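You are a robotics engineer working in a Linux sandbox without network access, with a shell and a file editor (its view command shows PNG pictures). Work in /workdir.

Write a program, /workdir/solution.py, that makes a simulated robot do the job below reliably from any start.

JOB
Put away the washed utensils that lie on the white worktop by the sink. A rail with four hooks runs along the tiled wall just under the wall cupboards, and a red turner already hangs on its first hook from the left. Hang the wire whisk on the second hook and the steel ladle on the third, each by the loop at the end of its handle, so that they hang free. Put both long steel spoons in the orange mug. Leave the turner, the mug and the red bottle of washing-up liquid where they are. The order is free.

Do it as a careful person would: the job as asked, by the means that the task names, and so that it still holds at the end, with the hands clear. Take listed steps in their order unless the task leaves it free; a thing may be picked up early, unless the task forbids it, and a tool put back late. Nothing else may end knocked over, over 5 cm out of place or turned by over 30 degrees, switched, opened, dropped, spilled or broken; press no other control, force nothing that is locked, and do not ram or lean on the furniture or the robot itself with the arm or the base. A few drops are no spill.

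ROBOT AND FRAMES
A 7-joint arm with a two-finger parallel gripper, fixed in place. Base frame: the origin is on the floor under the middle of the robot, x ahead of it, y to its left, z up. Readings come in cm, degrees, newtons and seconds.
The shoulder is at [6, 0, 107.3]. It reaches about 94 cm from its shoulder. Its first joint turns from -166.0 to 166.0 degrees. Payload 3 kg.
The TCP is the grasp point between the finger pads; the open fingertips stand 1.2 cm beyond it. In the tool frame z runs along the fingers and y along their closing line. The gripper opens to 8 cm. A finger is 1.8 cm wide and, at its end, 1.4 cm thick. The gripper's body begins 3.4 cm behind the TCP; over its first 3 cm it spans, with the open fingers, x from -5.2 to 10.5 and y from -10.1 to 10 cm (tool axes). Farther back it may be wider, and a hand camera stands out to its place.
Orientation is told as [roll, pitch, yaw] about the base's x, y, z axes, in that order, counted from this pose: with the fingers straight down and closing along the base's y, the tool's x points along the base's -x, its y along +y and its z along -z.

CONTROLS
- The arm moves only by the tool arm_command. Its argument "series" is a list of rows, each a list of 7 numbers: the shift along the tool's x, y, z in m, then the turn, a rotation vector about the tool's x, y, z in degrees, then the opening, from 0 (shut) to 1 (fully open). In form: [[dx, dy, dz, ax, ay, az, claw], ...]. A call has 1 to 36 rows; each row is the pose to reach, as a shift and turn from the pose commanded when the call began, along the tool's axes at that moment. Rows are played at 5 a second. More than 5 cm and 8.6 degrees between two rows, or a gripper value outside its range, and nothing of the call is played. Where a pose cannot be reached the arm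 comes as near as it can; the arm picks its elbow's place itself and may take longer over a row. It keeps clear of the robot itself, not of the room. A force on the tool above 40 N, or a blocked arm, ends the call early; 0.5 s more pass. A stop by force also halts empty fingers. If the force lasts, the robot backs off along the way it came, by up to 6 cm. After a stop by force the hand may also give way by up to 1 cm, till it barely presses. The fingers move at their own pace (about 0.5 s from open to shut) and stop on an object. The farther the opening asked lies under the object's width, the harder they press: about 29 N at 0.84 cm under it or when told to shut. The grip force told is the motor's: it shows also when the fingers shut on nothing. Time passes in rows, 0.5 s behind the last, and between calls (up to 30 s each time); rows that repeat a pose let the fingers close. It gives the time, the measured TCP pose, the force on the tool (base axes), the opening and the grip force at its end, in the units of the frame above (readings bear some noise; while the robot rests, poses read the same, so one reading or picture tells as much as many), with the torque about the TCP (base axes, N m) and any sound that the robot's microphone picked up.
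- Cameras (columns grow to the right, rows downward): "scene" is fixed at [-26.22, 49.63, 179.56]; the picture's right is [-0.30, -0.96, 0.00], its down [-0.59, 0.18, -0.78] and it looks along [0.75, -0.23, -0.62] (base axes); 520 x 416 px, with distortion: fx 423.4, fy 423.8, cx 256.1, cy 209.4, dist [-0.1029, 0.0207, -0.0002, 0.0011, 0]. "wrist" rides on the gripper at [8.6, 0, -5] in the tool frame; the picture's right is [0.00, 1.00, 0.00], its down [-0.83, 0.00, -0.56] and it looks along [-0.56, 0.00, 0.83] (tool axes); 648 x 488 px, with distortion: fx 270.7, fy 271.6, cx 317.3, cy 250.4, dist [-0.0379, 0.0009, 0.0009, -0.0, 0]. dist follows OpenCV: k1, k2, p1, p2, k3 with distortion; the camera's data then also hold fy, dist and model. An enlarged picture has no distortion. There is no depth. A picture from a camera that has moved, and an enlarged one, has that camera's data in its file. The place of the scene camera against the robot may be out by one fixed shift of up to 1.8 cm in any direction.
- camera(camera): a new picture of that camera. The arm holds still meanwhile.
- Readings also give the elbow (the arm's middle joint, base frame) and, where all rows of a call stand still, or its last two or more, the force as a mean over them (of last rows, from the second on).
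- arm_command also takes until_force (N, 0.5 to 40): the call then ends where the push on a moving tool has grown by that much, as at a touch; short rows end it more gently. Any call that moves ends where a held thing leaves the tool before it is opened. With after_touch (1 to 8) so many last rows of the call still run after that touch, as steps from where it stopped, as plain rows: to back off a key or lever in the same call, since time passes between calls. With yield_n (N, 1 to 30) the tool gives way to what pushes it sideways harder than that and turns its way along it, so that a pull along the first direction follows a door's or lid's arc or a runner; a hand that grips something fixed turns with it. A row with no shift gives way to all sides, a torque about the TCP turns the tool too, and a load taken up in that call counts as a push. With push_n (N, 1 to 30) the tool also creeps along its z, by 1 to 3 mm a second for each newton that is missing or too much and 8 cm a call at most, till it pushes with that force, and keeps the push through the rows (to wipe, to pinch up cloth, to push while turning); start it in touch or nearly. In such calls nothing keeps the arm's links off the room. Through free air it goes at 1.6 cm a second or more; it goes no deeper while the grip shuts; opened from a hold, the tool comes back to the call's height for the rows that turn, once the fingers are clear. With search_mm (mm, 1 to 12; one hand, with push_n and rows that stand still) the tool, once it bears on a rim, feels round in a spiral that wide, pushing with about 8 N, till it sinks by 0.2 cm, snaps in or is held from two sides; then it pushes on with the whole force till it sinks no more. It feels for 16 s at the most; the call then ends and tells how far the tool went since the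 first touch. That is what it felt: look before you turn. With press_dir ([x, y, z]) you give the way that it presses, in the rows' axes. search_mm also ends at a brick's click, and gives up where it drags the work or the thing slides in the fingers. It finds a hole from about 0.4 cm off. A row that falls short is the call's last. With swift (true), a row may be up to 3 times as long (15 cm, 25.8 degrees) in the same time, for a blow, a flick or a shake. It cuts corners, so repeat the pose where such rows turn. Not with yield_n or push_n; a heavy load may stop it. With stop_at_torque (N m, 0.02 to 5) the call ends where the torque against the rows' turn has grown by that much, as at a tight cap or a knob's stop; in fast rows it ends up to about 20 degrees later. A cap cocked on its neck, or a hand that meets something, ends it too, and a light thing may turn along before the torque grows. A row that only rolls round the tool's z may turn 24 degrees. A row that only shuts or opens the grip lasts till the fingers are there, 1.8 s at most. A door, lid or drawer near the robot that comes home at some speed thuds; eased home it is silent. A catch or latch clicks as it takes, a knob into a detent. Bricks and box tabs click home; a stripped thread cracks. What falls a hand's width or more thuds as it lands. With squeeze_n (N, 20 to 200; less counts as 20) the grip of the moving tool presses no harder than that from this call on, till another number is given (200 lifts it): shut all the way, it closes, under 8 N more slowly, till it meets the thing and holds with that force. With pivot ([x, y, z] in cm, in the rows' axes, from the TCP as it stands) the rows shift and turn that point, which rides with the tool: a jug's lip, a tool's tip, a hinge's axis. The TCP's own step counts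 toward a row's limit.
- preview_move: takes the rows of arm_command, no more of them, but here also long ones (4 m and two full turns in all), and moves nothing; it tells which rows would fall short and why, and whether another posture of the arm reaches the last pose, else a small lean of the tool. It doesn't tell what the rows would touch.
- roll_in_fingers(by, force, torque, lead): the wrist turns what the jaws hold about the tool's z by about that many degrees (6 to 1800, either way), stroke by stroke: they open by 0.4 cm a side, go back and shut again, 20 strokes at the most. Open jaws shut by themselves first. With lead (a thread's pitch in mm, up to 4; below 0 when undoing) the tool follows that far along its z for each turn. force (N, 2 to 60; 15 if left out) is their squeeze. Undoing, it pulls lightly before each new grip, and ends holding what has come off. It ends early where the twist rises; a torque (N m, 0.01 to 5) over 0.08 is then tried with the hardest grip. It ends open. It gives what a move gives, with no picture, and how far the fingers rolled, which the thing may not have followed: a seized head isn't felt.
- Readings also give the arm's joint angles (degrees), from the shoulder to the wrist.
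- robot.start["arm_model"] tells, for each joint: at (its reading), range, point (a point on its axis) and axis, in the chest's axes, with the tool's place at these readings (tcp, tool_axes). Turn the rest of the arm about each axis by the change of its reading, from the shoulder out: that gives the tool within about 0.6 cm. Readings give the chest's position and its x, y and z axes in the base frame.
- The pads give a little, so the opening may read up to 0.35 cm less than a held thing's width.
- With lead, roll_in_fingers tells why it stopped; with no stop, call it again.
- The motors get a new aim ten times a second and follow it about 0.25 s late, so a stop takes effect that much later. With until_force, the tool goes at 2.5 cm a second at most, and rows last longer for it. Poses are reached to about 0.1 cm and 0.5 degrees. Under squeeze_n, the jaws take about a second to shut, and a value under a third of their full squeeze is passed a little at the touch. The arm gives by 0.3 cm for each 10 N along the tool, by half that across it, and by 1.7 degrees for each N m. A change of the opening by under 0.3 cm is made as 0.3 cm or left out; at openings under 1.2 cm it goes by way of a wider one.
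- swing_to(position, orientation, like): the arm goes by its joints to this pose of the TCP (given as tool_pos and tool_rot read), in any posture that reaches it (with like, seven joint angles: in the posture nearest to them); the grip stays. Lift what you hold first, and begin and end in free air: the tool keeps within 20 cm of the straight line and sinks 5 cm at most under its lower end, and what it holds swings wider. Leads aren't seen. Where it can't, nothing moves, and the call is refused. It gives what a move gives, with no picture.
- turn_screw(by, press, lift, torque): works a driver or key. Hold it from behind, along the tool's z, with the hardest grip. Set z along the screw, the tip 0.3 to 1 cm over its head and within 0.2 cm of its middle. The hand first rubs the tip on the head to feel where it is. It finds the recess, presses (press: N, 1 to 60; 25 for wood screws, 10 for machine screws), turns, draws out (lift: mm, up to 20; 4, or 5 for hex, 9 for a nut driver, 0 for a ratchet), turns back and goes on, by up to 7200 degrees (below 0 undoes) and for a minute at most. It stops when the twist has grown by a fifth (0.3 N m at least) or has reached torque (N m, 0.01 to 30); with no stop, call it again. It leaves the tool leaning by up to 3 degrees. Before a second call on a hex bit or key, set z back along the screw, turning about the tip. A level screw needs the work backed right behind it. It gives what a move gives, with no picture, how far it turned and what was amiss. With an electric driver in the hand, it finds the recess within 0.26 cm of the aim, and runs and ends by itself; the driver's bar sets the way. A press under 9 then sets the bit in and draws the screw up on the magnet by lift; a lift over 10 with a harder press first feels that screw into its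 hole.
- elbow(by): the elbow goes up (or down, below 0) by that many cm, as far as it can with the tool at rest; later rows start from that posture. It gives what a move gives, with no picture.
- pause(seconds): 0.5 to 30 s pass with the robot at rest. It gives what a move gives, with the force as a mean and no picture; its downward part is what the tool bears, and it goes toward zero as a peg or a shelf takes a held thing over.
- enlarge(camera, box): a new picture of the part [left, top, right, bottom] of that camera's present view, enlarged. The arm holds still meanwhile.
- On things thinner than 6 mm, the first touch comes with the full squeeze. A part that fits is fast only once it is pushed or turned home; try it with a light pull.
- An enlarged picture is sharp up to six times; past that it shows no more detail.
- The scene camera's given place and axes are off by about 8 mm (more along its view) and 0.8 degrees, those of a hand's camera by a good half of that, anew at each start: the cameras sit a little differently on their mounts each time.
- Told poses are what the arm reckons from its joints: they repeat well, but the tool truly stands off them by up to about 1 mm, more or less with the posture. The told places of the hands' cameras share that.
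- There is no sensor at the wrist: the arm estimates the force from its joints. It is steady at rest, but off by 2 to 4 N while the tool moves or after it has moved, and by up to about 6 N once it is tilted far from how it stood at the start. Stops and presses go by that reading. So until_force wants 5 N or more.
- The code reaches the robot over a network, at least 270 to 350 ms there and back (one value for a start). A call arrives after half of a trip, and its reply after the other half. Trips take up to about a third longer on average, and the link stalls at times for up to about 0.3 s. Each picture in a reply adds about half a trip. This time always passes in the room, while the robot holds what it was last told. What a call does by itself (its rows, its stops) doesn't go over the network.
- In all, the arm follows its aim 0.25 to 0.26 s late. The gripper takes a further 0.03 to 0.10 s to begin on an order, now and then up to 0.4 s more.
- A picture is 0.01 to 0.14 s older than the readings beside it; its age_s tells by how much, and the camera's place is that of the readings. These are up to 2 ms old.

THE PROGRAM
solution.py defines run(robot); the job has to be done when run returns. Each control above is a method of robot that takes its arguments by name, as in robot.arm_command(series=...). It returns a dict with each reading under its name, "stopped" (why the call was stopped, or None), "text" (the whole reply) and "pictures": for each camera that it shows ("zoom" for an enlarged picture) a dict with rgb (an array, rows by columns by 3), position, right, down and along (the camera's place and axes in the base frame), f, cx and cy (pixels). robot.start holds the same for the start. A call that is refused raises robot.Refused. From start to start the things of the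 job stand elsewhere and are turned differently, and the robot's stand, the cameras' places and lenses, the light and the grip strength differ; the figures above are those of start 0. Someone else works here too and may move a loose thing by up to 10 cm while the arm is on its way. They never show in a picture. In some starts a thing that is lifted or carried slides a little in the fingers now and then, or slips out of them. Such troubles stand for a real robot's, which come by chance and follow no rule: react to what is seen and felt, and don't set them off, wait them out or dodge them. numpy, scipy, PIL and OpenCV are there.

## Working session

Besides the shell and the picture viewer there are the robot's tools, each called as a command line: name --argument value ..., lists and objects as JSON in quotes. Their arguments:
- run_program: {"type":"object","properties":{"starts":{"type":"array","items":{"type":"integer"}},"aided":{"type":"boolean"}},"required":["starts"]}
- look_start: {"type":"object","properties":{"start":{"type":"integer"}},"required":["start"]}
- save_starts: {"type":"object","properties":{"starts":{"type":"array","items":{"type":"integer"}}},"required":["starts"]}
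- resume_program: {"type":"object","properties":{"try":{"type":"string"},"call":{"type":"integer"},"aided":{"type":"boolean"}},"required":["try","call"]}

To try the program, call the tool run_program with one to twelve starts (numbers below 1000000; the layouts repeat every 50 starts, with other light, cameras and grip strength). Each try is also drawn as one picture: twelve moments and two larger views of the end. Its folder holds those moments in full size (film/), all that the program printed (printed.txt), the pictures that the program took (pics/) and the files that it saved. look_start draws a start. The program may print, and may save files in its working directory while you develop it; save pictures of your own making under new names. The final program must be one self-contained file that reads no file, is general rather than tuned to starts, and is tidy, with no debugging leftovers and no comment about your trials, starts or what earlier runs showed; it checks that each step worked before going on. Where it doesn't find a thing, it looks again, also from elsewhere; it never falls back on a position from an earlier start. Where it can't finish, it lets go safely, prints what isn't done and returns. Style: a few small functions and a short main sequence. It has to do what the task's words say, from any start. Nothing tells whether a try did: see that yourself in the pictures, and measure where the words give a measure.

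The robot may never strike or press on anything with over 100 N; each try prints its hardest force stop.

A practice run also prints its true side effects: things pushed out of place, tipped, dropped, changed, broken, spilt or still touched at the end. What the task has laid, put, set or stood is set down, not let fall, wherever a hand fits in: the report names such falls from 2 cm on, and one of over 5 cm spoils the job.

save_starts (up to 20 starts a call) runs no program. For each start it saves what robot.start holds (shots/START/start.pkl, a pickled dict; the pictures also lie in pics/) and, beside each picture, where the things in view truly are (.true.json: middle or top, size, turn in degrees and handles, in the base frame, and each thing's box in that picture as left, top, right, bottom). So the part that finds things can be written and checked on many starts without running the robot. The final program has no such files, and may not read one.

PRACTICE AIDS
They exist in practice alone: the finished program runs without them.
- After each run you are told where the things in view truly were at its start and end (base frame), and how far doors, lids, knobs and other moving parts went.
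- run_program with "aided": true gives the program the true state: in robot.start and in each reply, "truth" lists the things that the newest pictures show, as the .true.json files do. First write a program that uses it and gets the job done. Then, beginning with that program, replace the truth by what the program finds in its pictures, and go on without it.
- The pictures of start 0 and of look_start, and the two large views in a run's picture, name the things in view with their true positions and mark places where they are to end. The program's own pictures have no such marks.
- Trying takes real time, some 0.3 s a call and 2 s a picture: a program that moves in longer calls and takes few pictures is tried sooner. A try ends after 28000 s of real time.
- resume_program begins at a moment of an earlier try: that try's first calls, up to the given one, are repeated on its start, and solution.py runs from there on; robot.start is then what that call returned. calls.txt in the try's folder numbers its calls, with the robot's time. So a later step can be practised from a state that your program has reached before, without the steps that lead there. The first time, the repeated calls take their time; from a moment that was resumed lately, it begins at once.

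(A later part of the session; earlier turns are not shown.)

```bash
cd /workdir && cat src/h_pick.py src/i_hang.py
```

```text
# ---------------------------------------------------------------- picking up and laying down

FINGERTIPS = np.array(list(itertools.product((-0.9, 0.9), (-1, 1), [1.2])))


def grip(along, slant, roll=0.0, height=0.0, swivel=0.0):
    """The tool's pose on a handle, so far from its end, with the camera on the end's side."""
    return pose((-along, 0, height)) @ turn(Z, swivel) @ turn(X, 180 + roll) @ turn(Y, slant)


def grips(kind, place):
    """Ways to take a thing that lies in this pose, with their costs.  The ladle must be held where it balances."""
    roll = roll_of(place)
    if kind is WHISK:
        return [(abs(along - 9) + abs(lean - roll - 5) / 5 - slant / 10, grip(along, slant, lean - roll))
                for along in (8, 9) for slant in (18, 26) for lean in range(-15, 16, 6)]
    if kind is LADLE:
        return [(abs(along - 17) + abs(swivel) / 5 - slant / 5, grip(along, slant, np.clip(roll, -12, 12) - roll, 0.87, swivel))
                for along in (16, 17) for slant in (0, -6) for swivel in (-8, 0, 8)]
    return [(abs(along - 5) / 3 + abs(swivel) / 10 - slant / 10, grip(along, slant - 1.2, 0, 0, swivel))
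            for along in (2, 3, 4, 5, 6) for slant in (0, -10) for swivel in (-15, 0, 15)]


def roll_of(place):
    """By how much a thing is rolled about its handle, from -90 to 90."""
    return np.degrees(np.arctan(place[2, 1] / place[2, 2]))


def on_top(tool, opening):
    """The pose, raised as far as the fingertips need to clear the worktop."""
    lowest = carry(tool, FINGERTIPS * (1, opening / 2 + 1.3, 1))[:, 2].min()
    return pose(max(0, WORKTOP + 0.04 - lowest) * Z) @ tool


def plan_grip(arm, name, place):
    """The handiest grip on a thing, as a pose on the thing, and the posture from which to come down to it."""
    kind = KINDS[name]
    costs, tools = zip(*[(cost, on_top(place @ hold, kind.opening)) for cost, hold in grips(kind, place)])
    with arm.allowing(name):
        order = arm.ranked(tools, costs, kind.opening)
        number, joints = arm.plan([[back(tools[k], 12), tools[k]] for k in order], kind.opening)
    return between(place, tools[order[number]]), joints


def look_closely(arm, name, place, spread=1.0):
    """Where a thing lies now, as seen from here, after a guess."""
    kind = KINDS[name]
    view = arm.look(carry(place, kind.outline[:, :3]), 2 * spread)
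    if arm.holding:
        view.hide(carry_balls(arm.tool @ arm.held, KINDS[arm.holding].balls))
    view = view.in_colour() if kind is MUG else view
    found, _ = settle([view], kind, place, spread)
    score = match([view], kind.outline, found[None], 1.1, slack=2)[0] / max(view.shows(carry(found, kind.outline[:, :3])), 0.25)
    note("close", name, score, as_six(between(place, found)), view.index)
    if score < 0.45:
        raise Failed(f"the {name} is no longer where it was seen")
    arm.clutter[name] = carry_balls(found, kind.balls)
    return found


def find_loop(arm, place):
    """The whisk's pose with its loop in the x-z plane, from a look at the loop from each side."""
    views = []
    for side in (-1, 1):
        look_down(arm, place[:3, 3], 20, carry(place, (-3, side * 11, 0)) * (1, 1, 0) - place[:3, 3] * (1, 1, 0))
        place = look_closely(arm, "whisk", place)
        views.append(arm.look(carry(place, [(0.5, 0, 0), (-3, 0, 0)]), 1.5))
    place = fit(views, WHISK_LOOP, place, (0.2, 0.15, 0.15, 20, 0.5, 1), 2, tries=2)[0]
    place, score = max((fit(views, WHISK_LOOP, place @ turn(X, roll), (0.1, 0.05, 0.05, 10, 0.3, 0.5), 1.5, tries=1) for roll in range(0, 180, 36)),
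                       key=lambda found: found[1])
    note("loop", score, place[:3, 3], roll_of(place), view_ids(views))
    if score < 0.3:
        raise Failed("the whisk's loop can't be made out")
    return place @ turn(X, 180 * (place[2, 2] < 0))


def check_grip(arm, name):
    if abs(arm.width - KINDS[name].width) > 0.4:
        raise Failed(f"the {name} is not between the fingers")


def see_held(arm):
    """Bring the held thing's pose up to date.  It is taken to have slid only where it no longer matches."""
    name, held, kind = arm.holding, arm.held, KINDS[arm.holding]
    check_grip(arm, name)
    view = arm.look(carry(arm.tool @ held, kind.end[:, :3]), 1).in_hand()
    facing = held @ turn(X, np.degrees(np.arctan(held[1, 2] / held[1, 1])))
    pinch = facing @ pose(np.linalg.inv(facing)[:3, 3])
    outline = moved(between(pinch, facing), kind.end)
    for spread, needed in (((0.03, 0.06, 0, 0, 0, 0.4), 0.62), ((0.5 * (kind is not LADLE), 0.06, 0.15, 0, 5, 0.4), 0.5)):
        found, score = fit([view], outline, pinch, spread, 1.2, flipped=1)
        note("held", name, score, as_six(between(pinch, found)), arm.width, view.index)
        if score > needed:
            return take_hold(arm, name, found @ between(pinch, held))
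    raise Failed(f"the {name} has shifted in the fingers")


def take_hold(arm, name, held):
    balls = KINDS[name].balls
    arm.holding, arm.held, arm.load = name, held, carry_balls(held, balls[balls[:, 0] < -5])


def close_on(arm, name, place):
    """Shut the fingers on a thing that lies on the worktop; gives its pose in the tool's frame."""
    kind, roll = KINDS[name], turn(X, roll_of(place))
    hold, joints = plan_grip(arm, name, place)
    arm.travel(joints)
    arm.opening = kind.opening
    for distance, spread in ((4, 1), (0, 0.4)):
        place = look_closely(arm, name, place, spread) @ roll
        tool = on_top(place @ hold, kind.opening)
        arm.move(back(tool, 4))
    arm.move(tool, step=0.7, until_force=10)
    note("down", as_six(between(tool, arm.tool)), arm.reading["ft_force"], arm.reading["stopped"])
    if np.linalg.norm(between(tool, arm.tool)[:3, 3]) > 0.5:
        raise Failed(f"the fingers met something on their way to the {name}")
    arm.move(openings=(0, 0, 0))
    note("grip", arm.width, arm.reading["grip_force"])
    check_grip(arm, name)
    held = between(arm.tool, place)
    held = turn(Z, -heading(held[:3, 0])) @ held
    held[1, 3] = 0
    return held


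def pick(arm, name, place):
    """Lift a thing off the worktop."""
    if name == "whisk":
        place = find_loop(arm, place)
    take_hold(arm, name, close_on(arm, name, place))
    del arm.clutter[name]
    arm.move(pose(2 * Z) @ arm.aim, step=0.7)
    arm.move(pose(11 * Z) @ arm.aim, step=2)
    see_held(arm)


def lay_down(arm):
    """Lay the held thing on a free part of the worktop; the whisk with its loop as upright as the hand can turn it."""
    name, kind = arm.holding, KINDS[arm.holding]
    options = [(np.hypot(x + 35, y + 26) / 10 + abs(yaw) / 90 + abs(roll) / 6,
                pose((x, y, kind.height)) @ turn(Z, yaw) @ pose(13 * X) @ kind.lying @ turn(X, roll))
               for x in range(-45, -24, 5) for y in range(-56, -13, 6) for yaw in (0, 90, -90, 180)
               for roll in (range(-90, 90, 6) if kind is WHISK else [0])]
    costs, places = zip(*[(cost, place) for cost, place in options if on_worktop(carry(place, kind.balls[:, :3]), 4)])
    tools = [on_top(arm.tool_for(place), kind.opening) for place in places]
    order = [k for k in arm.ranked(tools, np.array(costs), kind.opening) if tools[k][2, 2] < -0.5]
    number, joints = arm.plan([[pose(13 * Z) @ tools[k], tools[k]] for k in order], kind.opening)
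    note("lay down", name, as_six(places[order[number]]))
    arm.travel(joints)
    arm.move(pose(5 * Z) @ tools[order[number]])
    arm.move(tools[order[number]], step=0.4, until_force=12)
    arm.clutter[name] = carry_balls(places[order[number]], kind.balls)
    arm.release([kind.opening] * 3, 11)


def free_hand(arm):
    """Lay down what the hand may hold, and open it clear of things."""
    arm.move(openings=[arm.opening] * 2)
    if arm.holding and arm.width > 0.12:
        lay_down(arm)
    elif arm.opening < 8:
        arm.holding, arm.load = None, NO_BALLS
        rooms = arm.hand_room(np.array([back(arm.aim, distance) for distance in range(9)]), 8)
        arm.release([min(8, arm.width + 1.2)] * 2, np.minimum(rooms, 3).argmax() if arm.aim[2, 3] > OVER_THINGS else 9)


# ---------------------------------------------------------------- hanging

SEAT = 142.3                                           # the height of a hook's wire at its lowest
HOOKS = {"whisk": 0, "ladle": -10, "nothing": -20}
HOOK_WIRE = np.array([(-1.4, 0, 1.9), (-1.4, 0, 0.6), (-1.2, 0, 0.2), (-0.75, 0, 0), (0.75, 0, 0), (1.2, 0, 0.2), (1.4, 0, 0.6), (1.4, 0, 4)])
HOOK_OUTLINE = rod(*np.c_[HOOK_WIRE, np.full(8, 0.19)], spacing=0.1)
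HOOK_BALLS = {f"hook for {name}": np.c_[HOOK_WIRE + (0, y, SEAT), np.full(8, 0.3)] for name, y in HOOKS.items()}


def attitude(twist, rise, roll, swing=0):
    """A thing turned from lying with its end towards the wall.  At a roll of 90 the hand is on its right."""
    return turn(Z, twist) @ turn(Y, -rise) @ turn(X, roll) @ turn(Y, -swing)


def hanging(name, side):
    """The pose in which a thing hangs on its hook, with its upper side to the right (1) or to the left (-1)."""
    return attitude(0, 90, side * 90, 10) @ pose(-0.55 * X) if name == "ladle" else pose(-0.2 * Z) @ attitude(0, 90, side * 90)


def find_hook(arm, name):
    """The pose of a thing's hook, from a look at it from each side."""
    hook, views = pose((0, HOOKS[name], SEAT)), []
    for side in (1, -1):
        arm.face(hook[:3, 3] + Z, [carry(hook, (-ahead, side * 13, -3)) for ahead in (14, 17, 21, 26)])
        views.append(arm.look(carry(hook, HOOK_WIRE), 2))
    found, score = fit(views, HOOK_OUTLINE, hook, (0.5, 0.5, 0.2, 0, 0, 0), 1.5, flipped=1)
    note("hook", name, score, found[:3, 3], view_ids(views))
    if score < 0.35:
        raise Failed(f"the hook for the {name} can't be made out")
    return found


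def plan_hanging(arm, hook, way_in, entries, exits):
    """The best attitudes in which to bring a thing to its hook and to let go of it, and the posture to begin in.

    way_in gives the thing's poses for an entry attitude; entries and exits are lists of costs and attitudes."""
    tool = lambda T: arm.tool_for(hook @ T)
    with arm.allowing(f"hook for {arm.holding}"):
        ins = arm.ranked([tool(way_in(turned)[-3]) for _, turned in entries], np.array([cost for cost, _ in entries]))
        outs = arm.ranked([tool(pose(-0.4 * X) @ turned) for _, turned in exits], np.array([cost for cost, _ in exits]))
        pairs = [(entries[ins[i]][1], exits[outs[j]][1]) for i, j in sorted(np.ndindex(min(len(ins), 30), min(len(outs), 30)), key=sum)]
        pairs = [(entry, leaving) for entry, leaving in pairs if entry[:3, 2] @ leaving[:3, 2] > 0]
        number, joints = arm.plan([*map(tool, way_in(entry)), tool(pose(-0.4 * X) @ leaving)] for entry, leaving in pairs)
    note("plan", number, [np.round(as_six(T)[3:]) for T in pairs[number]], joints)
    return (*pairs[number], joints)


def whisk_way(entry):
    """The loop's way: to under the hook's tip, round it in front, over it and down."""
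    outwards = -unit(entry[:3, 0] * (1, 1, 0))
    return [pose(HOOK_WIRE[0] + out * outwards + up * Z) @ entry
            for out, up in ((4, -4), (0, -4), (2, -3.5), (2, 0.7), (0, 0.7), (0, 0.4), (0, -0.9))]


def thread_whisk(arm, hook):
    """Bring the whisk's loop over the hook's tip and try it with a tug; gives the tool's way to swing it down."""
    entries = [((rise / 15) ** 2 + (roll / 15) ** 2 + abs(twist - 30) / 60, attitude(twist, rise, -90 - roll))
               for twist in (15, 30, 45, 60) for rise in (5, 10, 15, 20, 24) for roll in range(-10, 31, 5)]
    exits = [((90 - rise) / 6 + (twist / 30) ** 2 + (swing / 15) ** 2, attitude(twist, rise, -90, swing))
             for twist in (20, 30, 40) for rise in range(35, 76, 5) for swing in (-10, 0, 10, 20)]
    entry, leaving, joints = plan_hanging(arm, hook, whisk_way, entries, exits)
    arm.travel(joints)
    tool = lambda T: arm.tool_for(hook @ T)
    near, under, *around, over, _, threaded = whisk_way(entry)
    see_held(arm)
    views = []
    for way in ([under], around, [over]):
        arm.move(*map(tool, way), step=1.5)
        views.append(arm.look(carry(hook, HOOK_WIRE[:5]), 0.8))
        views[-1].hide(carry_balls(arm.tool @ arm.held, ball_row((-1.3, 0, 0, 0.6), (-8, 0, 0, 0.6), 12)))
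    seen, score = fit(views, HOOK_OUTLINE[HOOK_OUTLINE[:, 0] < 0.5], hook, (0.2, 0.2, 0.1, 0, 0, 0), 1.5, flipped=1)
    note("hook again", score, seen[:3, 3] - hook[:3, 3], view_ids(views))
    hook = seen if score > 0.35 else hook
    for aside in (0, 0.3, -0.3, 0.6, -0.6, 1, -1):
        see_held(arm)
        shift = pose(aside * unit(np.cross(Z, entry[:3, 0])))
        arm.move(tool(shift @ over))
        arm.move(tool(shift @ threaded), step=0.15, until_force=10)
        note("lowered", aside, (arm.tool @ arm.held)[:3, 3] - hook[:3, 3], arm.reading["ft_force"], arm.reading["stopped"])
        if not arm.reading["stopped"]:
            arm.move(tool(shift @ threaded @ pose(-1.3 * X)), step=0.1, until_force=10)
            note("tug", (arm.tool @ arm.held)[:3, 3] - hook[:3, 3], arm.reading["ft_force"], arm.reading["stopped"])
            if arm.reading["stopped"]:
                break
        arm.move(pose(1.8 * Z) @ arm.aim, step=0.5)
    else:
        arm.move(*map(tool, (over, *around[::-1], near)), step=1.5)
        raise Failed("the whisk's loop would not go over its hook")
    hook = pose(np.clip(aside, -0.6, 0.6) / 2 * unit(np.cross(Z, entry[:3, 0]))) @ hook
    swing = [entry @ nudge(as_six(between(entry, leaving)) * share) for share in np.linspace(0, 1, 9)]
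    bend = [(-1.4, 0, 1)] + [(-0.75 - 0.65 * np.cos(angle), 0, 0.65 - 0.65 * np.sin(angle)) for angle in np.radians(np.linspace(10, 75, 8))]
    return [tool(pose(point) @ turned) for point, turned in zip(bend, swing)]


def ladle_way(entry, aside=0.0):
    """From the front to above the hook, sideways till the handle leans on the wire, and down along it."""
    def leaning(x, z, press):
        place = pose((x + aside, 0, z)) @ entry @ pose(-0.75 * X)
        return pose((carry(np.linalg.inv(place), (-1, 0, 0.7))[2] - 0.56 - press) / entry[1, 2] * Y) @ place
    high = 2.7 + 2 * entry[2, 0]
    return [leaning(*step) for step in ((-5, high, -1.3), (-0.4, high, -1.3), (-0.4, high, 0.4), (0.2, 2.2, 0.4), (0, -1.2, 0.3))]


def thread_ladle(arm, hook):
    """Lower the ladle's bent end over the hook till the hook bears it; gives the tool's way to swing it down."""
    entries = [((90 - rise) / 10 + (twist / 10) ** 2 + ((swing - 10) / 20) ** 2, attitude(side * twist, rise, side * 90, swing))
               for side in (1, -1) for twist in (0, -6, -12) for rise in range(45, 81, 5) for swing in (0, 10, 20, 30)]
    exits = [((90 - rise) / 10 + (twist / 20) ** 2 + ((swing - 10) / 10) ** 2, attitude(side * twist, rise, side * 90, swing))
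             for side in (1, -1) for twist in (0, -10, -20, -30) for rise in range(40, 81, 5) for swing in (5, 10, 15, 20)]
    entry, leaving, joints = plan_hanging(arm, hook, ladle_way, entries, exits)
    arm.travel(joints)
    tool = lambda T: arm.tool_for(hook @ T)
    for aside in (0, -0.3, 0.3):
        see_held(arm)
        front, *over, low = ladle_way(entry, aside)
        arm.move(*map(tool, (front, *over)), step=0.7)
        arm.move(tool(low), step=0.15, until_force=10)
        arch = carry(np.linalg.inv(hook) @ arm.tool @ arm.held, 0.75 * X)
        note("lowered", aside, arch, arm.reading["ft_force"], arm.reading["stopped"], "expected", 0.19 + 1.02 * entry[0, 0])
        if arm.reading["stopped"] and arch[2] < 1.3 + entry[0, 0]:
            break
        arm.move(*map(tool, (*over[::-1], front)), step=0.7)
    else:
        raise Failed("the ladle would not catch on its hook")
    with contextlib.suppress(Failed):
        see_held(arm)
    arch = carry(np.linalg.inv(hook) @ arm.tool @ arm.held, 0.75 * X) + 0.2 * Z
    return [tool(pose(arch) @ T @ pose(-0.75 * X)) for T in [entry, *glide(entry, leaving, 1, 3)]]


def hang(arm, hook):
    """Hang the held thing on its hook and take the hand away; gives the pose in which it should hang."""
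    name = arm.holding
    way = (thread_whisk if name == "whisk" else thread_ladle)(arm, hook)
    with contextlib.suppress(Failed):                  # on the hook as it is, it may as well swing down by itself
        arm.move(*way, step=0.5, swivel=4)
    note("swung", arm.reading["ft_force"], arm.reading["stopped"])
    place = hook @ hanging(name, -np.sign((arm.tool @ arm.held)[1, 2]))
    arm.clutter[name] = carry_balls(place, KINDS[name].balls)
    arm.release([*np.arange(arm.width + 0.3, 8, 0.35), 8], 6)
    return place


def see_hanging(arm, name, place):
    """Whether a thing hangs on its hook, by a look from the front or else from a side."""
    kind, middle = KINDS[name], carry(place, -12 * X)
    for aside in (10, -10):
        arm.face(middle, [middle + (-ahead, aside * place[1, 2], 0) for ahead in (30, 35, 40)])
        view = arm.look(carry(place, kind.outline[:, :3]), 2)
        found, score = fit([view], kind.outline, place, (0.3, 0.5, 0.5, 0, 2, 2), flipped=1)
        note("hangs", name, score, as_six(between(place, found)), view.index)
        if score > 0.45:
            return True
    return False
```

```bash
cd /workdir && cat src/j_mug.py src/k_job.py dev/dbg.py dev/env.py dev/t_v.py; cat sum.sh logs.sh build.sh; ls runs | tail -30; nproc; free -g
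```

```text
# ---------------------------------------------------------------- sliding a spoon clear and standing it in the mug

BOWL = 18.35                                           # from the end of a spoon's handle to the middle of its bowl
MUG_DEPTH = 8.7
SPOON_HANDLE = SPOON.outline[SPOON.outline[:, 0] > -14]


def can_grip(arm, name, place):
    with contextlib.suppress(Failed):
        return bool(plan_grip(arm, name, place))


def free_slides(arm, name, place):
    """The three best shifts that take a spoon past nothing to where it can be gripped."""
    shifts = np.array([length * turn(Z, direction)[:3, 0] for length in (3, 6, 9, 12, 16) for direction in range(0, 360, 20)])
    with arm.allowing(name):
        order = arm.ranked([pose(shift) @ place @ grip(5, 0) for shift in shifts], np.linalg.norm(shifts, axis=1) / 15, SPOON.opening)
        gaps = [arm.gap(placed(np.array([pose(share * shift) @ place for share in np.linspace(0, 1, 12)]), SPOON.balls), FURNITURE[2:]) for shift in shifts]
    good = (shifts[k] for k in order if gaps[k].min() > min(gaps[k][0] - 0.1, 1)
            and on_worktop(carry(place, [-2 * X, -BOWL * X]) + shifts[k], 1.5) and can_grip(arm, name, pose(shifts[k]) @ place))
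    return list(itertools.islice(good, 3))


def slide_clear(arm, name, place):
    """Press the shut fingertips on a spoon that can't be gripped where it lies, and slide it to where it can."""
    costs, presses = zip(*[(abs(along - 12) / 12 + abs(slant) / 40 + abs(np.sin(np.radians(2 * yaw))) / 3,
                            pose((-along, 0, -0.22)) @ turn(Z, yaw) @ turn(X, 180) @ turn(Y, slant) @ pose((0.9 * np.sign(slant), 0, -1.2)))
                           for along in (3, 6, 9, 12, 14, BOWL) for yaw in range(0, 360, 15) for slant in (-20, 0, 20)])
    shifts = free_slides(arm, name, place)
    with arm.allowing(name):
        options = [(shift, presses[k]) for shift in shifts for k in arm.ranked(place @ presses, np.array(costs), 0)[:60]]
        number, joints = arm.plan([[back(place @ press, 12), place @ press, pose(shift) @ place @ press] for shift, press in options], 0)
    shift, press = options[number]
    note("slide", name, shift, as_six(press), number)
    arm.travel(joints)
    tool = look_closely(arm, name, place) @ press
    arm.move(openings=(0, 0))
    arm.move(back(tool, 1.5))
    arm.move(tool, step=0.3, until_force=16)
    if not arm.reading["stopped"]:
        arm.move(pose(shift) @ tool, step=0.25, until_force=14)
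    note("slid", arm.reading["ft_force"], arm.reading["stopped"])
    place = pose((arm.tool - tool)[:3, 3] * (1, 1, 0)) @ tool @ np.linalg.inv(press)
    arm.clutter[name] = carry_balls(place, SPOON.balls)
    arm.move(back(arm.aim, 12), openings=[8])
    return place


def mug_way(mug, held, direction, lean, roll):
    """The tool's way with a spoon: where the camera sees the mug, over its rim, inside it, at its floor, and away."""
    above, inside, bottom = [pose(mug[:3, 3]) @ turn(Z, direction) @ pose((-aside * lean / 24, 0, height)) @ attitude(0, 90 - lean, roll)
                             @ pose(BOWL * X) @ np.linalg.inv(held) for aside, height in ((0.5, 4.5), (0.8, -2), (1.1, 2.4 - MUG_DEPTH))]
    looking = pose(mug[:3, 3]) @ turn(Z, heading(above[:3, 2])) @ pose((-13, 0, 16)) @ attitude(0, 35, 180)
    return [looking, above, inside, bottom, back(bottom, 6)]


def plan_standing(arm, mug, beside):
    """The best attitude in which to put a spoon into the mug, beside one that stands there, and the posture to begin in."""
    options = list(itertools.product(range(0, 360, 15), (6, 15, 24, 30), (0, -30, 30, -60, 60, -90, 90, -135, 135, 180)))
    ways = [mug_way(mug, arm.held, *option) for option in options]
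    outwards = unit(mug[:3, 3] - carry(arm.base, SHOULDER))
    costs = np.array([abs(lean - 24) / 10 + abs(roll) / 60 - way[1][:3, 2] @ outwards for (_, lean, roll), way in zip(options, ways)])
    if beside is not None:
        costs += [(((direction - heading(beside[:3, 0]) + 180) % 360 - 180) / 40) ** 2 for direction, _, _ in options]
    load, arm.load = arm.load, NO_BALLS
    try:
        order = arm.ranked([way[3] for way in ways], costs, 3)
        order = [k for k in order if arm.gap(placed(np.array([ways[k][0], *glide(*ways[k][:2], 4, 15)]), load)).min() > 0.5]
        number, joints = arm.plan([ways[k] for k in order], 3)
    finally:
        arm.load = load
    note("mug plan", options[order[number]], number, joints)
    return options[order[number]], joints


def leaning_in(mug, direction, lean):
    """The pose of a spoon that stands in the mug and leans on its rim."""
    return pose(mug[:3, 3]) @ turn(Z, direction) @ pose(3.4 * X) @ attitude(0, 90 - lean, 0) @ pose((20.9 - MUG_DEPTH / np.cos(np.radians(lean))) * X)


def stand_in_mug(arm, mug, beside):
    """Lower the held spoon into the mug and take the hand away; gives the poses of the mug and the spoon."""
    name = arm.holding
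    option, joints = plan_standing(arm, mug, beside)
    arm.travel(joints)
    see_held(arm)
    mug = look_closely(arm, "mug", mug)
    looking, above, inside, bottom, _ = mug_way(mug, arm.held, *option)
    arm.move(above)
    arm.move(inside, bottom, step=0.4, until_force=10)
    note("lowered", (arm.tool - bottom)[2, 3], arm.reading["ft_force"], arm.reading["stopped"], arm.width)
    if (arm.tool - bottom)[2, 3] > 2.5:
        arm.move(above, looking, step=1.5)
        raise Failed(f"the {name} would not go into the mug")
    check_grip(arm, name)
    place = leaning_in(mug, option[0], 36)
    arm.clutter[name] = carry_balls(place, SPOON.balls)
    arm.release((1.4, 2, 3, 3, 3), 6)
    return mug, place


def see_standing(arm, mug):
    """The pose of a spoon that stands in the mug, if one is seen there from above or else from a side."""
    poses = np.array([leaning_in(mug, direction, lean) for direction in range(0, 360, 2) for lean in (28, 32, 36, 40)])
    for aside in (0, 10):
        look_down(arm, mug[:3, 3], 38, aside * Y)
        view = arm.look(mug[:3, 3] + 4 * Z, 10)
        guess = poses[match([view], SPOON_HANDLE, poses, 1.5, 1, 6).argmax()]
        place, score = fit([view], SPOON_HANDLE, guess, (0.3, 0.4, 0.3, 0, 2, 2), flipped=1)
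        note("stands", score, heading(place[:3, 0]), as_six(between(guess, place)), view.index)
        if score > 0.5:
            return place
    return None


# ---------------------------------------------------------------- the job

JOB = ["ladle", "whisk", "first spoon", "second spoon"]
ROUNDS = 12


def put_on_hook(arm, name, places, stowed):
    hook = find_hook(arm, name)
    pick(arm, name, places.pop(name))
    stowed[name] = hang(arm, hook)
    if not see_hanging(arm, name, stowed[name]):
        raise Failed(f"the {name} is not on its hook")


def put_in_mug(arm, name, places, stowed):
    if "mug" not in places:
        raise Failed("the mug was not seen")
    if not can_grip(arm, name, places[name]):
        places[name] = slide_clear(arm, name, places[name])
    pick(arm, name, places.pop(name))
    beside = next((place for other, place in stowed.items() if "spoon" in other), None)
    places["mug"], stowed[name] = stand_in_mug(arm, places["mug"], beside)
    place = see_standing(arm, places["mug"])
    if place is None:
        raise Failed(f"the {name} is not in the mug")
    stowed[name], arm.clutter[name] = place, carry_balls(place, SPOON.balls)


def take_stock(arm, stowed, stations):
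    """Gives the poses of what lies on the worktop.  What lies there, or at the last is not seen in its place, is not stowed."""
    places = survey(arm, sorted(KINDS, key=lambda name: name in stowed), stations)
    amiss = [name for name in stowed if name in places]
    if len(stowed) == len(JOB) and not amiss:
        amiss = [name for name in ("ladle", "whisk") if not see_hanging(arm, name, stowed[name])]
        if "mug" not in places or see_standing(arm, places["mug"]) is None:
            amiss += ["first spoon", "second spoon"]
    for name in amiss:
        del stowed[name]
    return places


def work_through(arm, places, stowed, tries):
    """Put away what lies about.  What has failed often comes last, and of the spoons the freer one comes first."""
    while names := [name for name in JOB if name in places]:
        name = min(names, key=lambda name: (tries[name] // 3, name not in HOOKS and 1 + (not can_grip(arm, name, places[name]))))
        tries[name] += 1
        (put_on_hook if name in HOOKS else put_in_mug)(arm, name, places, stowed)


def run(robot):
    arm, stowed, tries = Arm(robot), {}, collections.Counter()
    for rounds_left in reversed(range(ROUNDS)):
        try:
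            if not arm.clutter:
                get_bearings(arm)
                arm.clutter.update(HOOK_BALLS)
            free_hand(arm)
            places = take_stock(arm, stowed, SURVEYS[(ROUNDS - 1 - rounds_left) % 2])
            if len(stowed) == len(JOB) or not rounds_left:
                break
            work_through(arm, places, stowed, tries)
        except (Failed, robot.Refused) as trouble:
            note("FAILED", trouble)
            print("Trouble:", trouble)
    left = [name for name in JOB if name not in stowed]
    print("Not put away: " + ", ".join(left) if left else "All is put away.")

import pickle, time
np.set_printoptions(precision=2,suppress=True,linewidth=200)
_N=[0]; TAG=['']
_vinit=View.__init__
def _view_init(self,arm,picture):
    _vinit(self,arm,picture)
    p=dict(picture); p['rgb']=cv2.imencode('.png',np.ascontiguousarray(picture['rgb']))[1]
    r={k:v for k,v in arm.reading.items() if k not in('pictures',)}
    if _N[0]==0:
        s=dict(arm.robot.start); s['pictures']={'wrist':dict(s['pictures']['wrist'])}; pickle.dump(s,open('start.pkl','wb'))
    import sys
    f=sys._getframe(1); names=[]
    while f is not None and len(names)<3:
        if f.f_code.co_name not in('look','<listcomp>','<genexpr>','_w'): names.append(f.f_code.co_name)
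        f=f.f_back
    self.index=_N[0]
    pickle.dump(dict(pic=p,reading=r,base=arm.base,mount=arm.mount,tag=TAG[0] or names[0]),open('view%03d.pkl'%_N[0],'wb')); _N[0]+=1
View.__init__=_view_init
_T0=time.time(); _ARM=[None]
_ainit=Arm.__init__
def _arm_init(self,robot): _ainit(self,robot); _ARM[0]=self
Arm.__init__=_arm_init
def note(*a):
    import sys
    f=lambda x: '%.2f'%x if isinstance(x,(float,np.floating)) else str(x)
    with open('log.txt','a') as o: o.write('[%.0f/%.0f] '%(_ARM[0].reading['time_s'],time.time()-_T0)+' '.join(map(f,a))+'\n')
def view_ids(views): return [v.index for v in views]
_FITS=[]; _fit=fit
def fit(views,outline,start,*a,**k):
    T,sc=_fit(views,outline,start,*a,**k)
    import sys
    pickle.dump(dict(ids=view_ids(views),riding=views[0].riding,outline=outline,start=start,T=T,score=sc,base=_ARM[0].base,mount=_ARM[0].mount,by=sys._getframe(1).f_code.co_name,a=a,k=k),open('fits.pkl','ab'))
    return T,sc
def truth_of(name):
    for t in _ARM[0].reading.get('truth',[]):
        if name.split()[-1] in t['name']: note('   truth',t['name'],carry(_ARM[0].base,t.get('centre',t.get('top'))),t['yaw'],t.get('tilt'))
import sys,glob,pickle,json,time,types
sys.path.insert(0,'/workdir/dev')
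from mont import mont
for _f in sorted(glob.glob('/workdir/src/[a-y]_*.py')): exec(compile(open(_f).read(),_f,'exec'))
np.set_printoptions(precision=2,suppress=True,linewidth=200)
def L(f): return pickle.load(open(f,'rb'))
def things0(s):
    T={}
    for c in ('scene','wrist'):
        for t in json.load(open(f'/workdir/shots/{s}/pics/000_{c}.true.json'))['things']:
            T[(t['name'],tuple(t.get('centre',[0])))]=t
    return list(T.values())
def true_kitchen(ts):
    for t in ts:
        if 'hook' in t['name'] and 'top' in t:
            K=pose((*t['top'][:2],0))@turn(Z,t['yaw']+90)
            return K@pose(10*Y) if 'third' in t['name'] else K
def fake_arm(start): return Arm(types.SimpleNamespace(start=start))
def draw(view,outline,T,im=None,col=(0,255,0),rad=1):
    im=view.rgb.copy() if im is None else im
    P=carry(T,outline[:,:3]); t=outline[:,3:6]@T[:3,:3].T
    P=P+unit(np.cross(t,P-view.pose[:3,3]))*outline[:,6:]
    for p in view.project(P)[0]:
        if np.abs(p).max()<3000: cv2.circle(im,(int(p[0]*16),int(p[1]*16)),int(rad*16),col,-1,cv2.LINE_AA,4)
    return im
def load_run(d):
    arm=fake_arm(L(d+'/start.pkl')); vs=[]
    for f in sorted(glob.glob(d+'/view*.pkl')):
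        r=L(f); p=r['pic']; p['rgb']=cv2.imdecode(p['rgb'],1); arm.reading=r['reading']; arm.base=r['base']; arm.mount=r['mount']
        v=View(arm,p); v.tag=r['tag']; v.reading=r['reading']; v.base0=r['base']; v.mount0=r['mount']; vs.append(v)
    return arm,vs
def rectv(view,T,xr,yr,ppc=60,gain=1,grid=1):
    xs=np.arange(xr[0],xr[1],1/ppc); ys=np.arange(yr[1],yr[0],-1/ppc)
    P=carry(T,np.stack([*np.meshgrid(xs,ys),np.zeros((len(ys),len(xs)))],-1))
    im=np.clip(view.sample(view.rgb,P)*float(gain),0,255).astype(np.uint8); ov=im.copy()
    if grid:
      for x in np.arange(np.ceil(xr[0]/grid)*grid,xr[1],grid):
        A=int(round((x-xr[0])*ppc)); cv2.line(ov,(A,0),(A,im.shape[0]),(0,255,255),1)
        for o in (im,ov): cv2.putText(o,'%g'%x,(A+2,12),0,.4,(255,0,0),1)
      for y in np.arange(np.ceil(yr[0]/grid)*grid,yr[1],grid):
        B=int(round((yr[1]-y)*ppc)); cv2.line(ov,(0,B),(im.shape[1],B),(0,255,255),1)
        for o in (im,ov): cv2.putText(o,'%g'%y,(2,B-2),0,.4,(255,0,0),1)
    return cv2.addWeighted(im,.7,ov,.3,0)
def note(*a): print(*a)
def view_ids(v): return ''
from fits import *
# usage: cols width run:spec ...   spec = vN (view) or N (fit on view N, last one)
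ims=[];lab=[];cache={}
for a in sys.argv[3:]:
    r,specs=a.split(':'); d=glob.glob('../runs/'+r.replace('_','_start'))[0]
    if d not in cache: cache[d]=(*load_run(d),load_fits(d))
    arm,vs,F=cache[d]
    for sp in specs.split(','):
        if sp[0]=='v': ims.append(vs[int(sp[1:])].rgb); lab.append(r+' '+sp); continue
        i=int(sp.rstrip('c')); f=[f for f in F if i in f['ids']][-1]
        ims.append(overlay(arm,vs,f,i,30*(sp[-1]=='c'))); lab.append('%s %s v%d %.2f'%(r,f['by'],i,f['score']))
mont(ims,'/workdir/v/a.png',int(sys.argv[1]),int(sys.argv[2]),int(int(sys.argv[2])*.753),labels=lab)
#!/bin/sh
n=${1:-$(ls /workdir/runs | tail -1 | cut -c1-3)}
for d in /workdir/runs/${n}_*; do echo "== $(basename $d) $(tail -1 $d/log.txt | cut -d' ' -f1) $(tail -1 $d/printed.txt | cut -c1-100)"; grep "FAILED\|refused\|lay down" $d/log.txt | cut -c1-200; done
#!/bin/sh
n=${1:-$(ls /workdir/runs | tail -1 | cut -c1-3)}
for d in /workdir/runs/${n}_*; do echo "== $d"; cut -c1-${2:-220} $d/log.txt; done
#!/bin/sh
cd /workdir; cat src/[a-y]_*.py dev/dbg.py dev/$1.py > solution.py; python -c "import ast;ast.parse(open('/workdir/solution.py').read())"; python -m pyflakes solution.py 2>/dev/null | head
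013_start5
014_start16
014_start4
014_start6
015_start16
015_start18
015_start6
016_start16
017_start16
018_start16
019_start16
020_start16
021_start10
021_start16
021_start18
021_start6
022_start10
022_start16
022_start24
023_start19
024_start19
025_start13
025_start4
025_start9
026_start50
026_start52
026_start55
026_start61
026_start62
026_start64
2
               total        used        free      shared  buff/cache   available
Mem:               3           0           3           0           0           3
Swap:              0           0           0
```

```bash
cd /workdir && cut -c1-190 runs/026_start64/log.txt | grep -v planned | head -150
```

```text
[11/22] FAILED the arm stopped: the arm was blocked (arm near the robot's body); the commanded pose is now the measured one
[38/88] spot mug 0.77 [-45.32 -78.25] 152.87
[38/108] spot ladle 0.66 [-23.2  -23.97] -0.10
[38/116] spot first spoon 0.87 [-33.89 -41.85] 90.13
[38/122] spot second spoon 0.80 [-54.1  -37.58] 109.33
[38/128] spot whisk 0.62 [-13.03 -15.05] -1.39
[130/257] hook ladle 1.00 [ -0.21  -9.86 142.42] [6, 7]
[130/257] FAILED the arm can't get there
[172/320] spot mug 0.79 [-45.31 -78.42] 150.97
[172/325] spot ladle 0.66 [-22.79 -24.03] -0.19
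[172/329] spot first spoon 0.90 [-34.06 -41.84] 90.45
[172/334] spot second spoon 0.78 [-54.17 -37.69] 109.19
[172/341] spot whisk 0.47 [-12.78 -15.09] -1.66
[238/430] hook ladle 0.93 [ -0.33  -9.27 142.31] [12, 13]
[238/430] FAILED the arm can't get there
[286/510] spot mug 0.72 [-45.3  -78.92] 150.05
[286/516] spot ladle 0.62 [-21.93 -24.21] 0.11
[286/523] spot first spoon 0.75 [-33.87 -42.06] 91.13
[286/529] spot second spoon 0.72 [-54.27 -38.08] 109.52
[286/534] spot whisk 0.57 [-12.99 -15.35] -1.04
[363/640] hook ladle 1.01 [ -0.51  -9.66 142.42] [19, 20]
[363/640] FAILED the arm can't get there
[414/737] spot mug 0.80 [-45.25 -78.37] 151.23
[414/744] spot ladle 0.71 [-22.77 -24.03] 0.50
[414/747] spot first spoon 0.89 [-34.06 -41.83] 90.49
[414/752] spot second spoon 0.80 [-54.16 -37.57] 109.25
[414/758] spot whisk 0.49 [-12.89 -15.08] -1.63
[482/840] hook whisk 0.91 [ -0.36   0.71 142.33] [25, 26]
[494/853] close whisk 0.97 [-0.42  0.37 -0.03 -0.02 -0.    0.29] 27
[504/869] close whisk 0.76 [-0.2   0.23 -0.01 -0.06  0.    0.78] 29
[504/872] loop 0.63 [-13.37 -14.59  91.92] 16.96 [28, 30]
[511/880] close whisk 0.79 [  0.02  -0.13   0.1  -16.88   0.38  -1.4 ] 31
[513/884] close whisk 0.84 [ -0.07   0.08  -0.03 -16.99   0.05   0.36] 32
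[517/888] down [-0.    0.01 -0.03  0.05 -0.12 -0.13] [0.0, -0.1, 0.5] None
[519/891] grip 1.96 39.50
[522/899] held whisk 0.97 [ 0.03  0.21 -0.    0.    0.    0.01] 1.96 33
[522/900] plan 0 [array([-86., -51.,  16.]), array([-63., -75.,  -7.])] [  81.91   19.05    1.75   83.58 -111.94   75.64 -145.62]
[532/917] held whisk 1.20 [ 0.08 -0.21  0.   -0.   -0.   -0.37] 1.96 34
[538/929] hook again 0.78 [ 0.09 -0.23  0.03] [35, 36, 37]
[538/932] held whisk 1.29 [ 0.03 -0.02 -0.   -0.    0.   -0.04] 1.96 38
[544/939] lowered 0 [-1.35  0.01  1.03] [-2.0, -2.4, -0.7] None
[546/941] tug [-1.43 -0.    0.86] [-2.2, 1.4, -1.0] stopped in row 5: the force on the tool changed by as much as was asked; the commanded pose now lies on the row's line, as far along as th
[550/948] swung [-5.4, -2.6, 2.8] None
[563/965] hangs whisk 0.98 [ 0.4   0.62 -0.46  0.   -0.27 -0.85] 39
[588/1002] close first spoon 0.95 [ 0.07 -0.17  0.    0.02 -0.   -0.74] 40
[591/1005] close first spoon 0.74 [ 0.08 -0.06  0.   -0.01  0.    0.55] 41
[595/1009] down [ 0.03  0.04  0.05 -0.2   0.06  0.21] [0.4, -0.7, 2.3] None
[597/1011] grip 0.84 38.60
[600/1018] held first spoon 0.48 [ 0.14  0.12 -0.    0.    0.   -0.89] 0.84 42
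[600/1018] held first spoon 0.60 [ 0.09  0.07 -0.33  0.   -9.46  0.34] 0.84 42
[600/1020] mug plan (315, 24, 30) 3 [-40.91 -36.09  10.14 144.96  43.48  62.34  95.84]
[620/1062] held first spoon 0.55 [-0.01 -0.   -0.   -0.   -0.    0.45] 0.84 43
[620/1062] held first spoon 0.80 [ -0.24   0.04  -0.69   0.   -21.95  -1.06] 0.84 43
[620/1066] close mug 0.91 [-0.07 -0.36  0.    0.   -0.    1.68] 44
[631/1086] lowered 0.03 [1.0, -1.2, -0.4] None 0.84
[638/1097] stands 0.41 159.03 [ 0.05  0.09 -0.44  0.   -9.58  1.6 ] 45
[642/1103] stands 0.63 97.58 [ -0.03  -0.52   1.28   0.   -14.9   -6.47] 46
[642/1104] slide second spoon [12.  0.  0.] [-13.56   0.     1.22 177.27   0.    31.26] 3
[662/1139] close second spoon 0.81 [ 0.2  -0.09  0.    0.01 -0.   -0.34] 47
[679/1163] slid [-2.9, -0.8, 7.1] None
[687/1180] close second spoon 1.10 [-0.06 -0.21 -0.    0.02  0.   -0.92] 48
[689/1183] close second spoon 1.07 [-0.02 -0.01 -0.   -0.   -0.    0.09] 49
[694/1188] down [ 0.06  0.03 -0.02  0.09 -0.   -0.13] [-1.1, -0.8, 1.2] None
[695/1190] grip 0.76 39.20
[699/1198] held second spoon 1.25 [ 0.02  0.11 -0.    0.    0.   -0.24] 0.76 50
[699/1199] mug plan (90, 24, -30) 1 [-44.65  14.39  18.81  87.89  22.78 100.39  52.01]
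[714/1235] held second spoon 0.91 [ 0.07  0.02 -0.   -0.    0.    0.08] 0.76 51
[714/1238] close mug 0.86 [ 0.15  0.04  0.    0.   -0.    1.88] 52
[725/1255] lowered 0.02 [-1.2, 0.4, -1.5] None 0.76
[734/1270] stands 1.31 87.38 [-0.52  0.11 -0.64  0.   10.57  0.86] 53
[827/1437] hook ladle 0.92 [ -0.3   -9.31 142.38] [54, 55]
[847/1465] close ladle 0.74 [ 0.08  0.07 -0.01 -0.04  0.   -0.38] 56
[849/1468] close ladle 0.67 [-0.33  0.28  0.03 -0.04  0.   -0.4 ] 57
[853/1472] down [-0.01 -0.03  0.01 -0.11 -0.    0.12] [0.5, 0.0, 1.4] None
[855/1474] grip 1.12 39.30
[858/1483] held ladle 1.20 [ 0.09  0.2   0.   -0.   -0.    0.06] 1.12 58
[858/1484] plan 0 [array([ 83., -62.,  48.]), array([ 83., -62.,  48.])] [ 52.87  19.9    2.34  88.55 102.71  79.74  89.54]
[881/1526] held ladle 0.55 [ 0.02 -0.    0.    0.   -0.   -0.23] 1.12 59
[881/1526] held ladle 0.83 [ 0.   -0.04 -0.17  0.    0.98 -0.39] 1.12 59
[891/1542] lowered 0 [-0.15  0.91  0.11] [-2.1, -1.5, -1.5] stopped in row 20: the force on the tool changed by as much as was asked; the commanded pose now lies on the row's line, as far al
[891/1543] held ladle 1.09 [ 0.04  0.09 -0.    0.   -0.    0.05] 1.12 60
[892/1546] swung [-1.7, -0.5, -2.0] None
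[911/1575] hangs ladle 0.74 [ 0.36 -0.92 -0.01 -0.   -3.77  8.18] 61
[947/1637] spot mug 0.73 [-45.41 -78.38] 153.19
[947/1643] spot ladle 0.46 [  3.65 -21.71] -93.66
[947/1647] spot first spoon 0.40 [-56.96 -23.46] -45.39
[947/1652] spot second spoon 0.39 [-57.01 -23.41] -45.54
[947/1656] spot whisk 0.30 [  6.01 -38.33] -85.93
[1024/1765] hook ladle 0.93 [ -0.48  -9.31 142.45] [67, 68]
[1024/1765] FAILED the arm can't get there
[1067/1833] spot mug 0.81 [-45.21 -78.35] 152.93
[1067/1838] spot ladle 0.44 [  2.83 -27.54] -94.78
[1067/1842] spot first spoon 0.29 [-56.41 -43.79] 44.62
[1067/1846] spot second spoon 0.28 [-56.4 -43.8] 44.62
[1067/1850] spot whisk 0.38 [-46.86  -6.15] 177.84
[1130/1922] hook ladle 0.90 [ -0.24  -9.18 142.48] [73, 74]
[1130/1922] FAILED the arm can't get there
[1175/1999] spot mug 0.66 [-45.26 -78.69] 149.91
[1175/2004] spot ladle 0.42 [  3.24 -21.33] -95.20
[1175/2009] spot first spoon 0.38 [-56.93 -23.53] -45.41
[1175/2015] spot second spoon 0.38 [-56.93 -23.55] -45.44
[1175/2023] spot whisk 0.27 [  4.5 -38.6] -87.87
[1259/2139] hook ladle 0.70 [ -0.52  -9.22 142.44] [80, 81]
[1259/2139] FAILED the arm can't get there
[1314/2248] spot mug 0.75 [-45.19 -78.42] 151.73
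[1314/2252] spot ladle 0.53 [  2.82 -27.6 ] -95.25
[1314/2256] spot first spoon 0.28 [-56.91 -61.16] -90.68
[1314/2260] spot second spoon 0.30 [-56.91 -59.94] -90.78
[1314/2264] spot whisk 0.36 [-44.19  -6.2 ] 177.48
[1393/2369] hook ladle 0.77 [ -0.4   -9.37 142.38] [86, 87]
[1393/2369] FAILED the arm can't get there
[1423/2416] spot mug 0.73 [-45.29 -78.32] 152.79
[1423/2421] spot ladle 0.54 [-67.39 -85.15] -107.82
[1423/2426] spot first spoon 0.45 [-57.15 -23.11] -45.21
[1423/2430] spot second spoon 0.44 [-56.58 -37.23] 44.78
[1423/2435] spot whisk 0.21 [ 5.7  -7.02] 85.43
[1423/2436] slide first spoon [16.  0.  0.] [ -12.     -0.44    1.22  116.4  -116.4    20.53] 0
[1459/2475] close first spoon 0.10 [-0.12 -0.68 -0.   -0.06  0.    2.64] 93
[1459/2475] FAILED the first spoon is no longer where it was seen
[1486/2516] spot mug 0.64 [-45.33 -78.27] 149.92
[1486/2520] spot ladle 0.51 [  2.69 -27.4 ] -95.61
[1486/2524] spot first spoon 0.29 [-67.78 -36.7 ] 109.74
[1486/2527] spot second spoon 0.29 [-67.78 -36.7 ] 109.74
[1486/2531] spot whisk 0.35 [-43.75  -5.95] 176.03
[1555/2620] hook ladle 0.90 [ -0.37  -9.16 142.44] [98, 99]
[1555/2620] FAILED the arm can't get there
[1591/2675] spot mug 0.74 [-45.22 -78.49] 152.75
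[1591/2681] spot ladle 0.48 [-59.84 -64.08] 69.01
[1591/2685] spot first spoon 0.52 [-56.47 -37.23] 44.76
[1591/2689] spot second spoon 0.48 [-57.15 -23.29] -45.42
[1591/2694] spot whisk 0.22 [-68.79 -17.78] 119.12
```

```bash
cd /workdir/dev && python t_v.py 4 420 026_64:40,41,42,43,44,45,46,53,v62,v63,v64,v65 && ls ../runs/026_start64 | grep -v view | head -30; ls ../runs/026_start64/film; cat ../runs/026_start64/printed.txt | tail -20
```

```text
calls.txt
film
film.png
fits.pkl
log.txt
pics
printed.txt
solution.py
start.pkl
00_0s.png
01_30s.png
02_121s.png
03_160s.png
04_230s.png
05_363s.png
06_470s.png
07_659s.png
08_812s.png
09_1035s.png
10_1452s.png
11_1592s.png
Trouble: the arm stopped: the arm was blocked (arm near the robot's body); the commanded pose is now the measured one
Trouble: the arm can't get there
Trouble: the arm can't get there
Trouble: the arm can't get there
Trouble: the arm can't get there
Trouble: the arm can't get there
Trouble: the arm can't get there
Trouble: the arm can't get there
Trouble: the first spoon is no longer where it was seen
Trouble: the arm can't get there
Not put away: ladle, first spoon, second spoon
```

View /workdir/v/a.png

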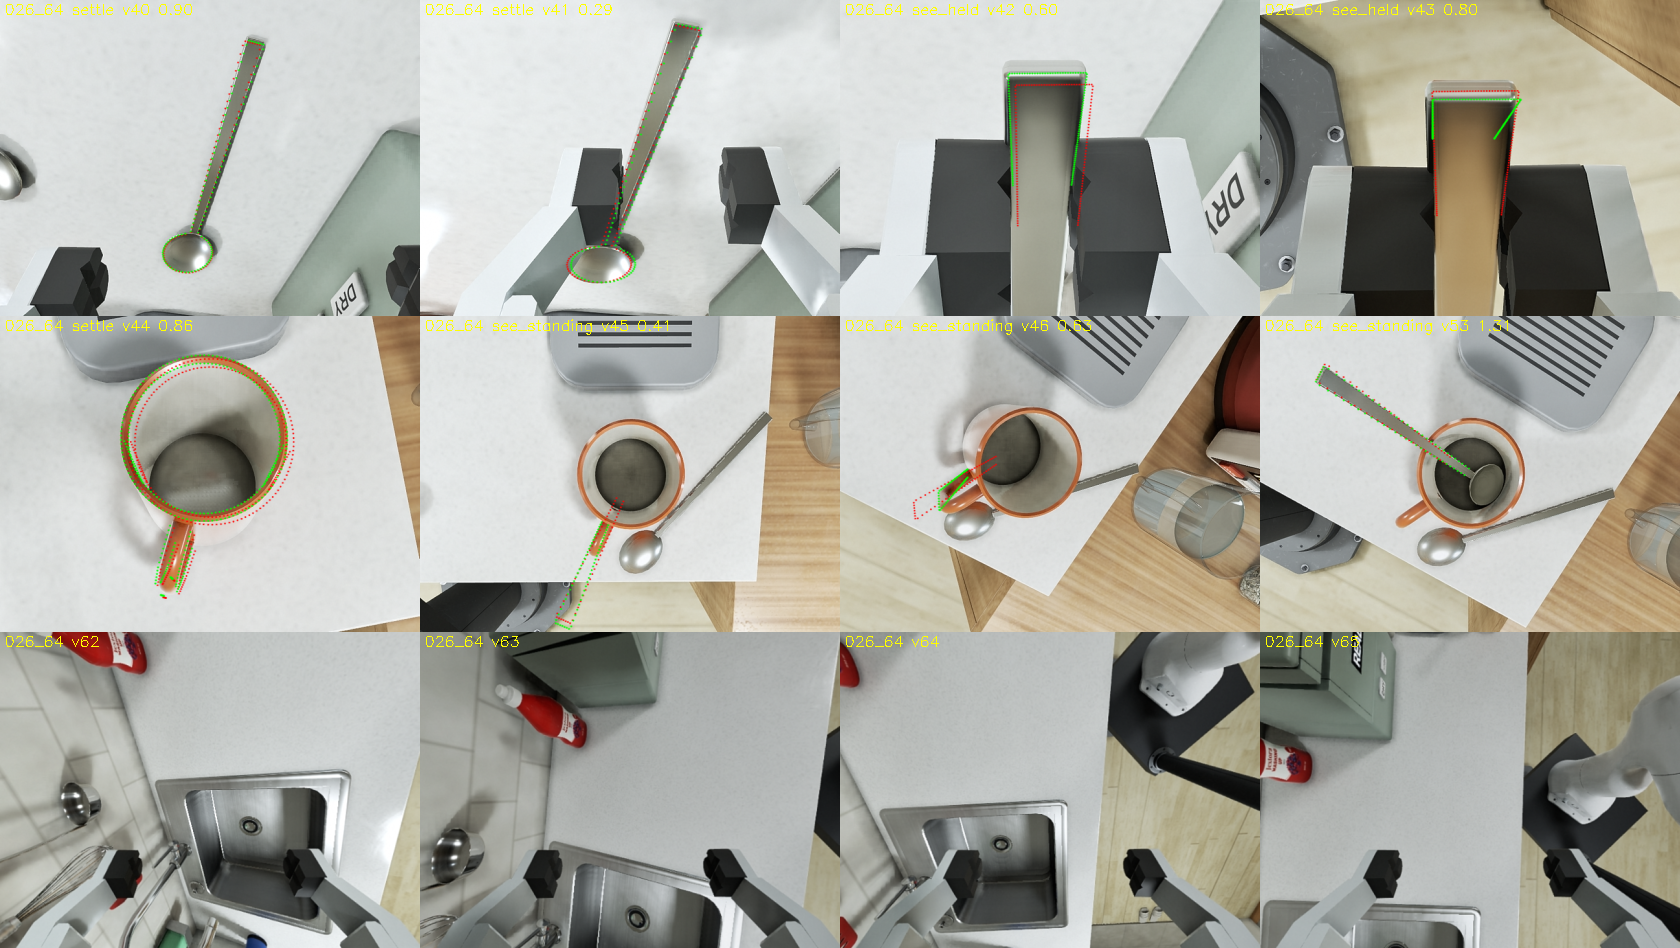

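```bash
cd /workdir && ls runs/026_start64/pics | head -8; ls runs/026_start64/pics | wc -l; sed -n 1,12p runs/026_start64/calls.txt | cut -c1-260; wc -l runs/026_start64/calls.txt; grep -v "swing_to\|camera\|enlarge" runs/026_start64/calls.txt | sed -n 20,30p | cut -c1-260
```

```text
000_scene.json
000_scene.png
000_wrist.json
000_wrist.png
001_wrist.json
001_wrist.png
012_wrist.json
012_wrist.png
214
1 0.2 s camera
2 3.5 s arm_command
3 11.0 s swing_to
4 12.2 s arm_command
5 15.6 s swing_to
6 17.0 s swing_to
7 18.4 s swing_to
8 19.8 s swing_to
9 21.4 s swing_to
10 21.7 s camera
11 23.5 s swing_to
12 25.0 s swing_to
701 runs/026_start64/calls.txt
241 557.3 s arm_command
260 590.9 s arm_command
262 592.6 s arm_command
263 595.1 s arm_command
264 596.7 s arm_command
265 598.1 s arm_command
266 600.1 s arm_command
278 624.2 s arm_command
279 630.6 s arm_command
280 632.5 s arm_command
281 634.9 s arm_command
```

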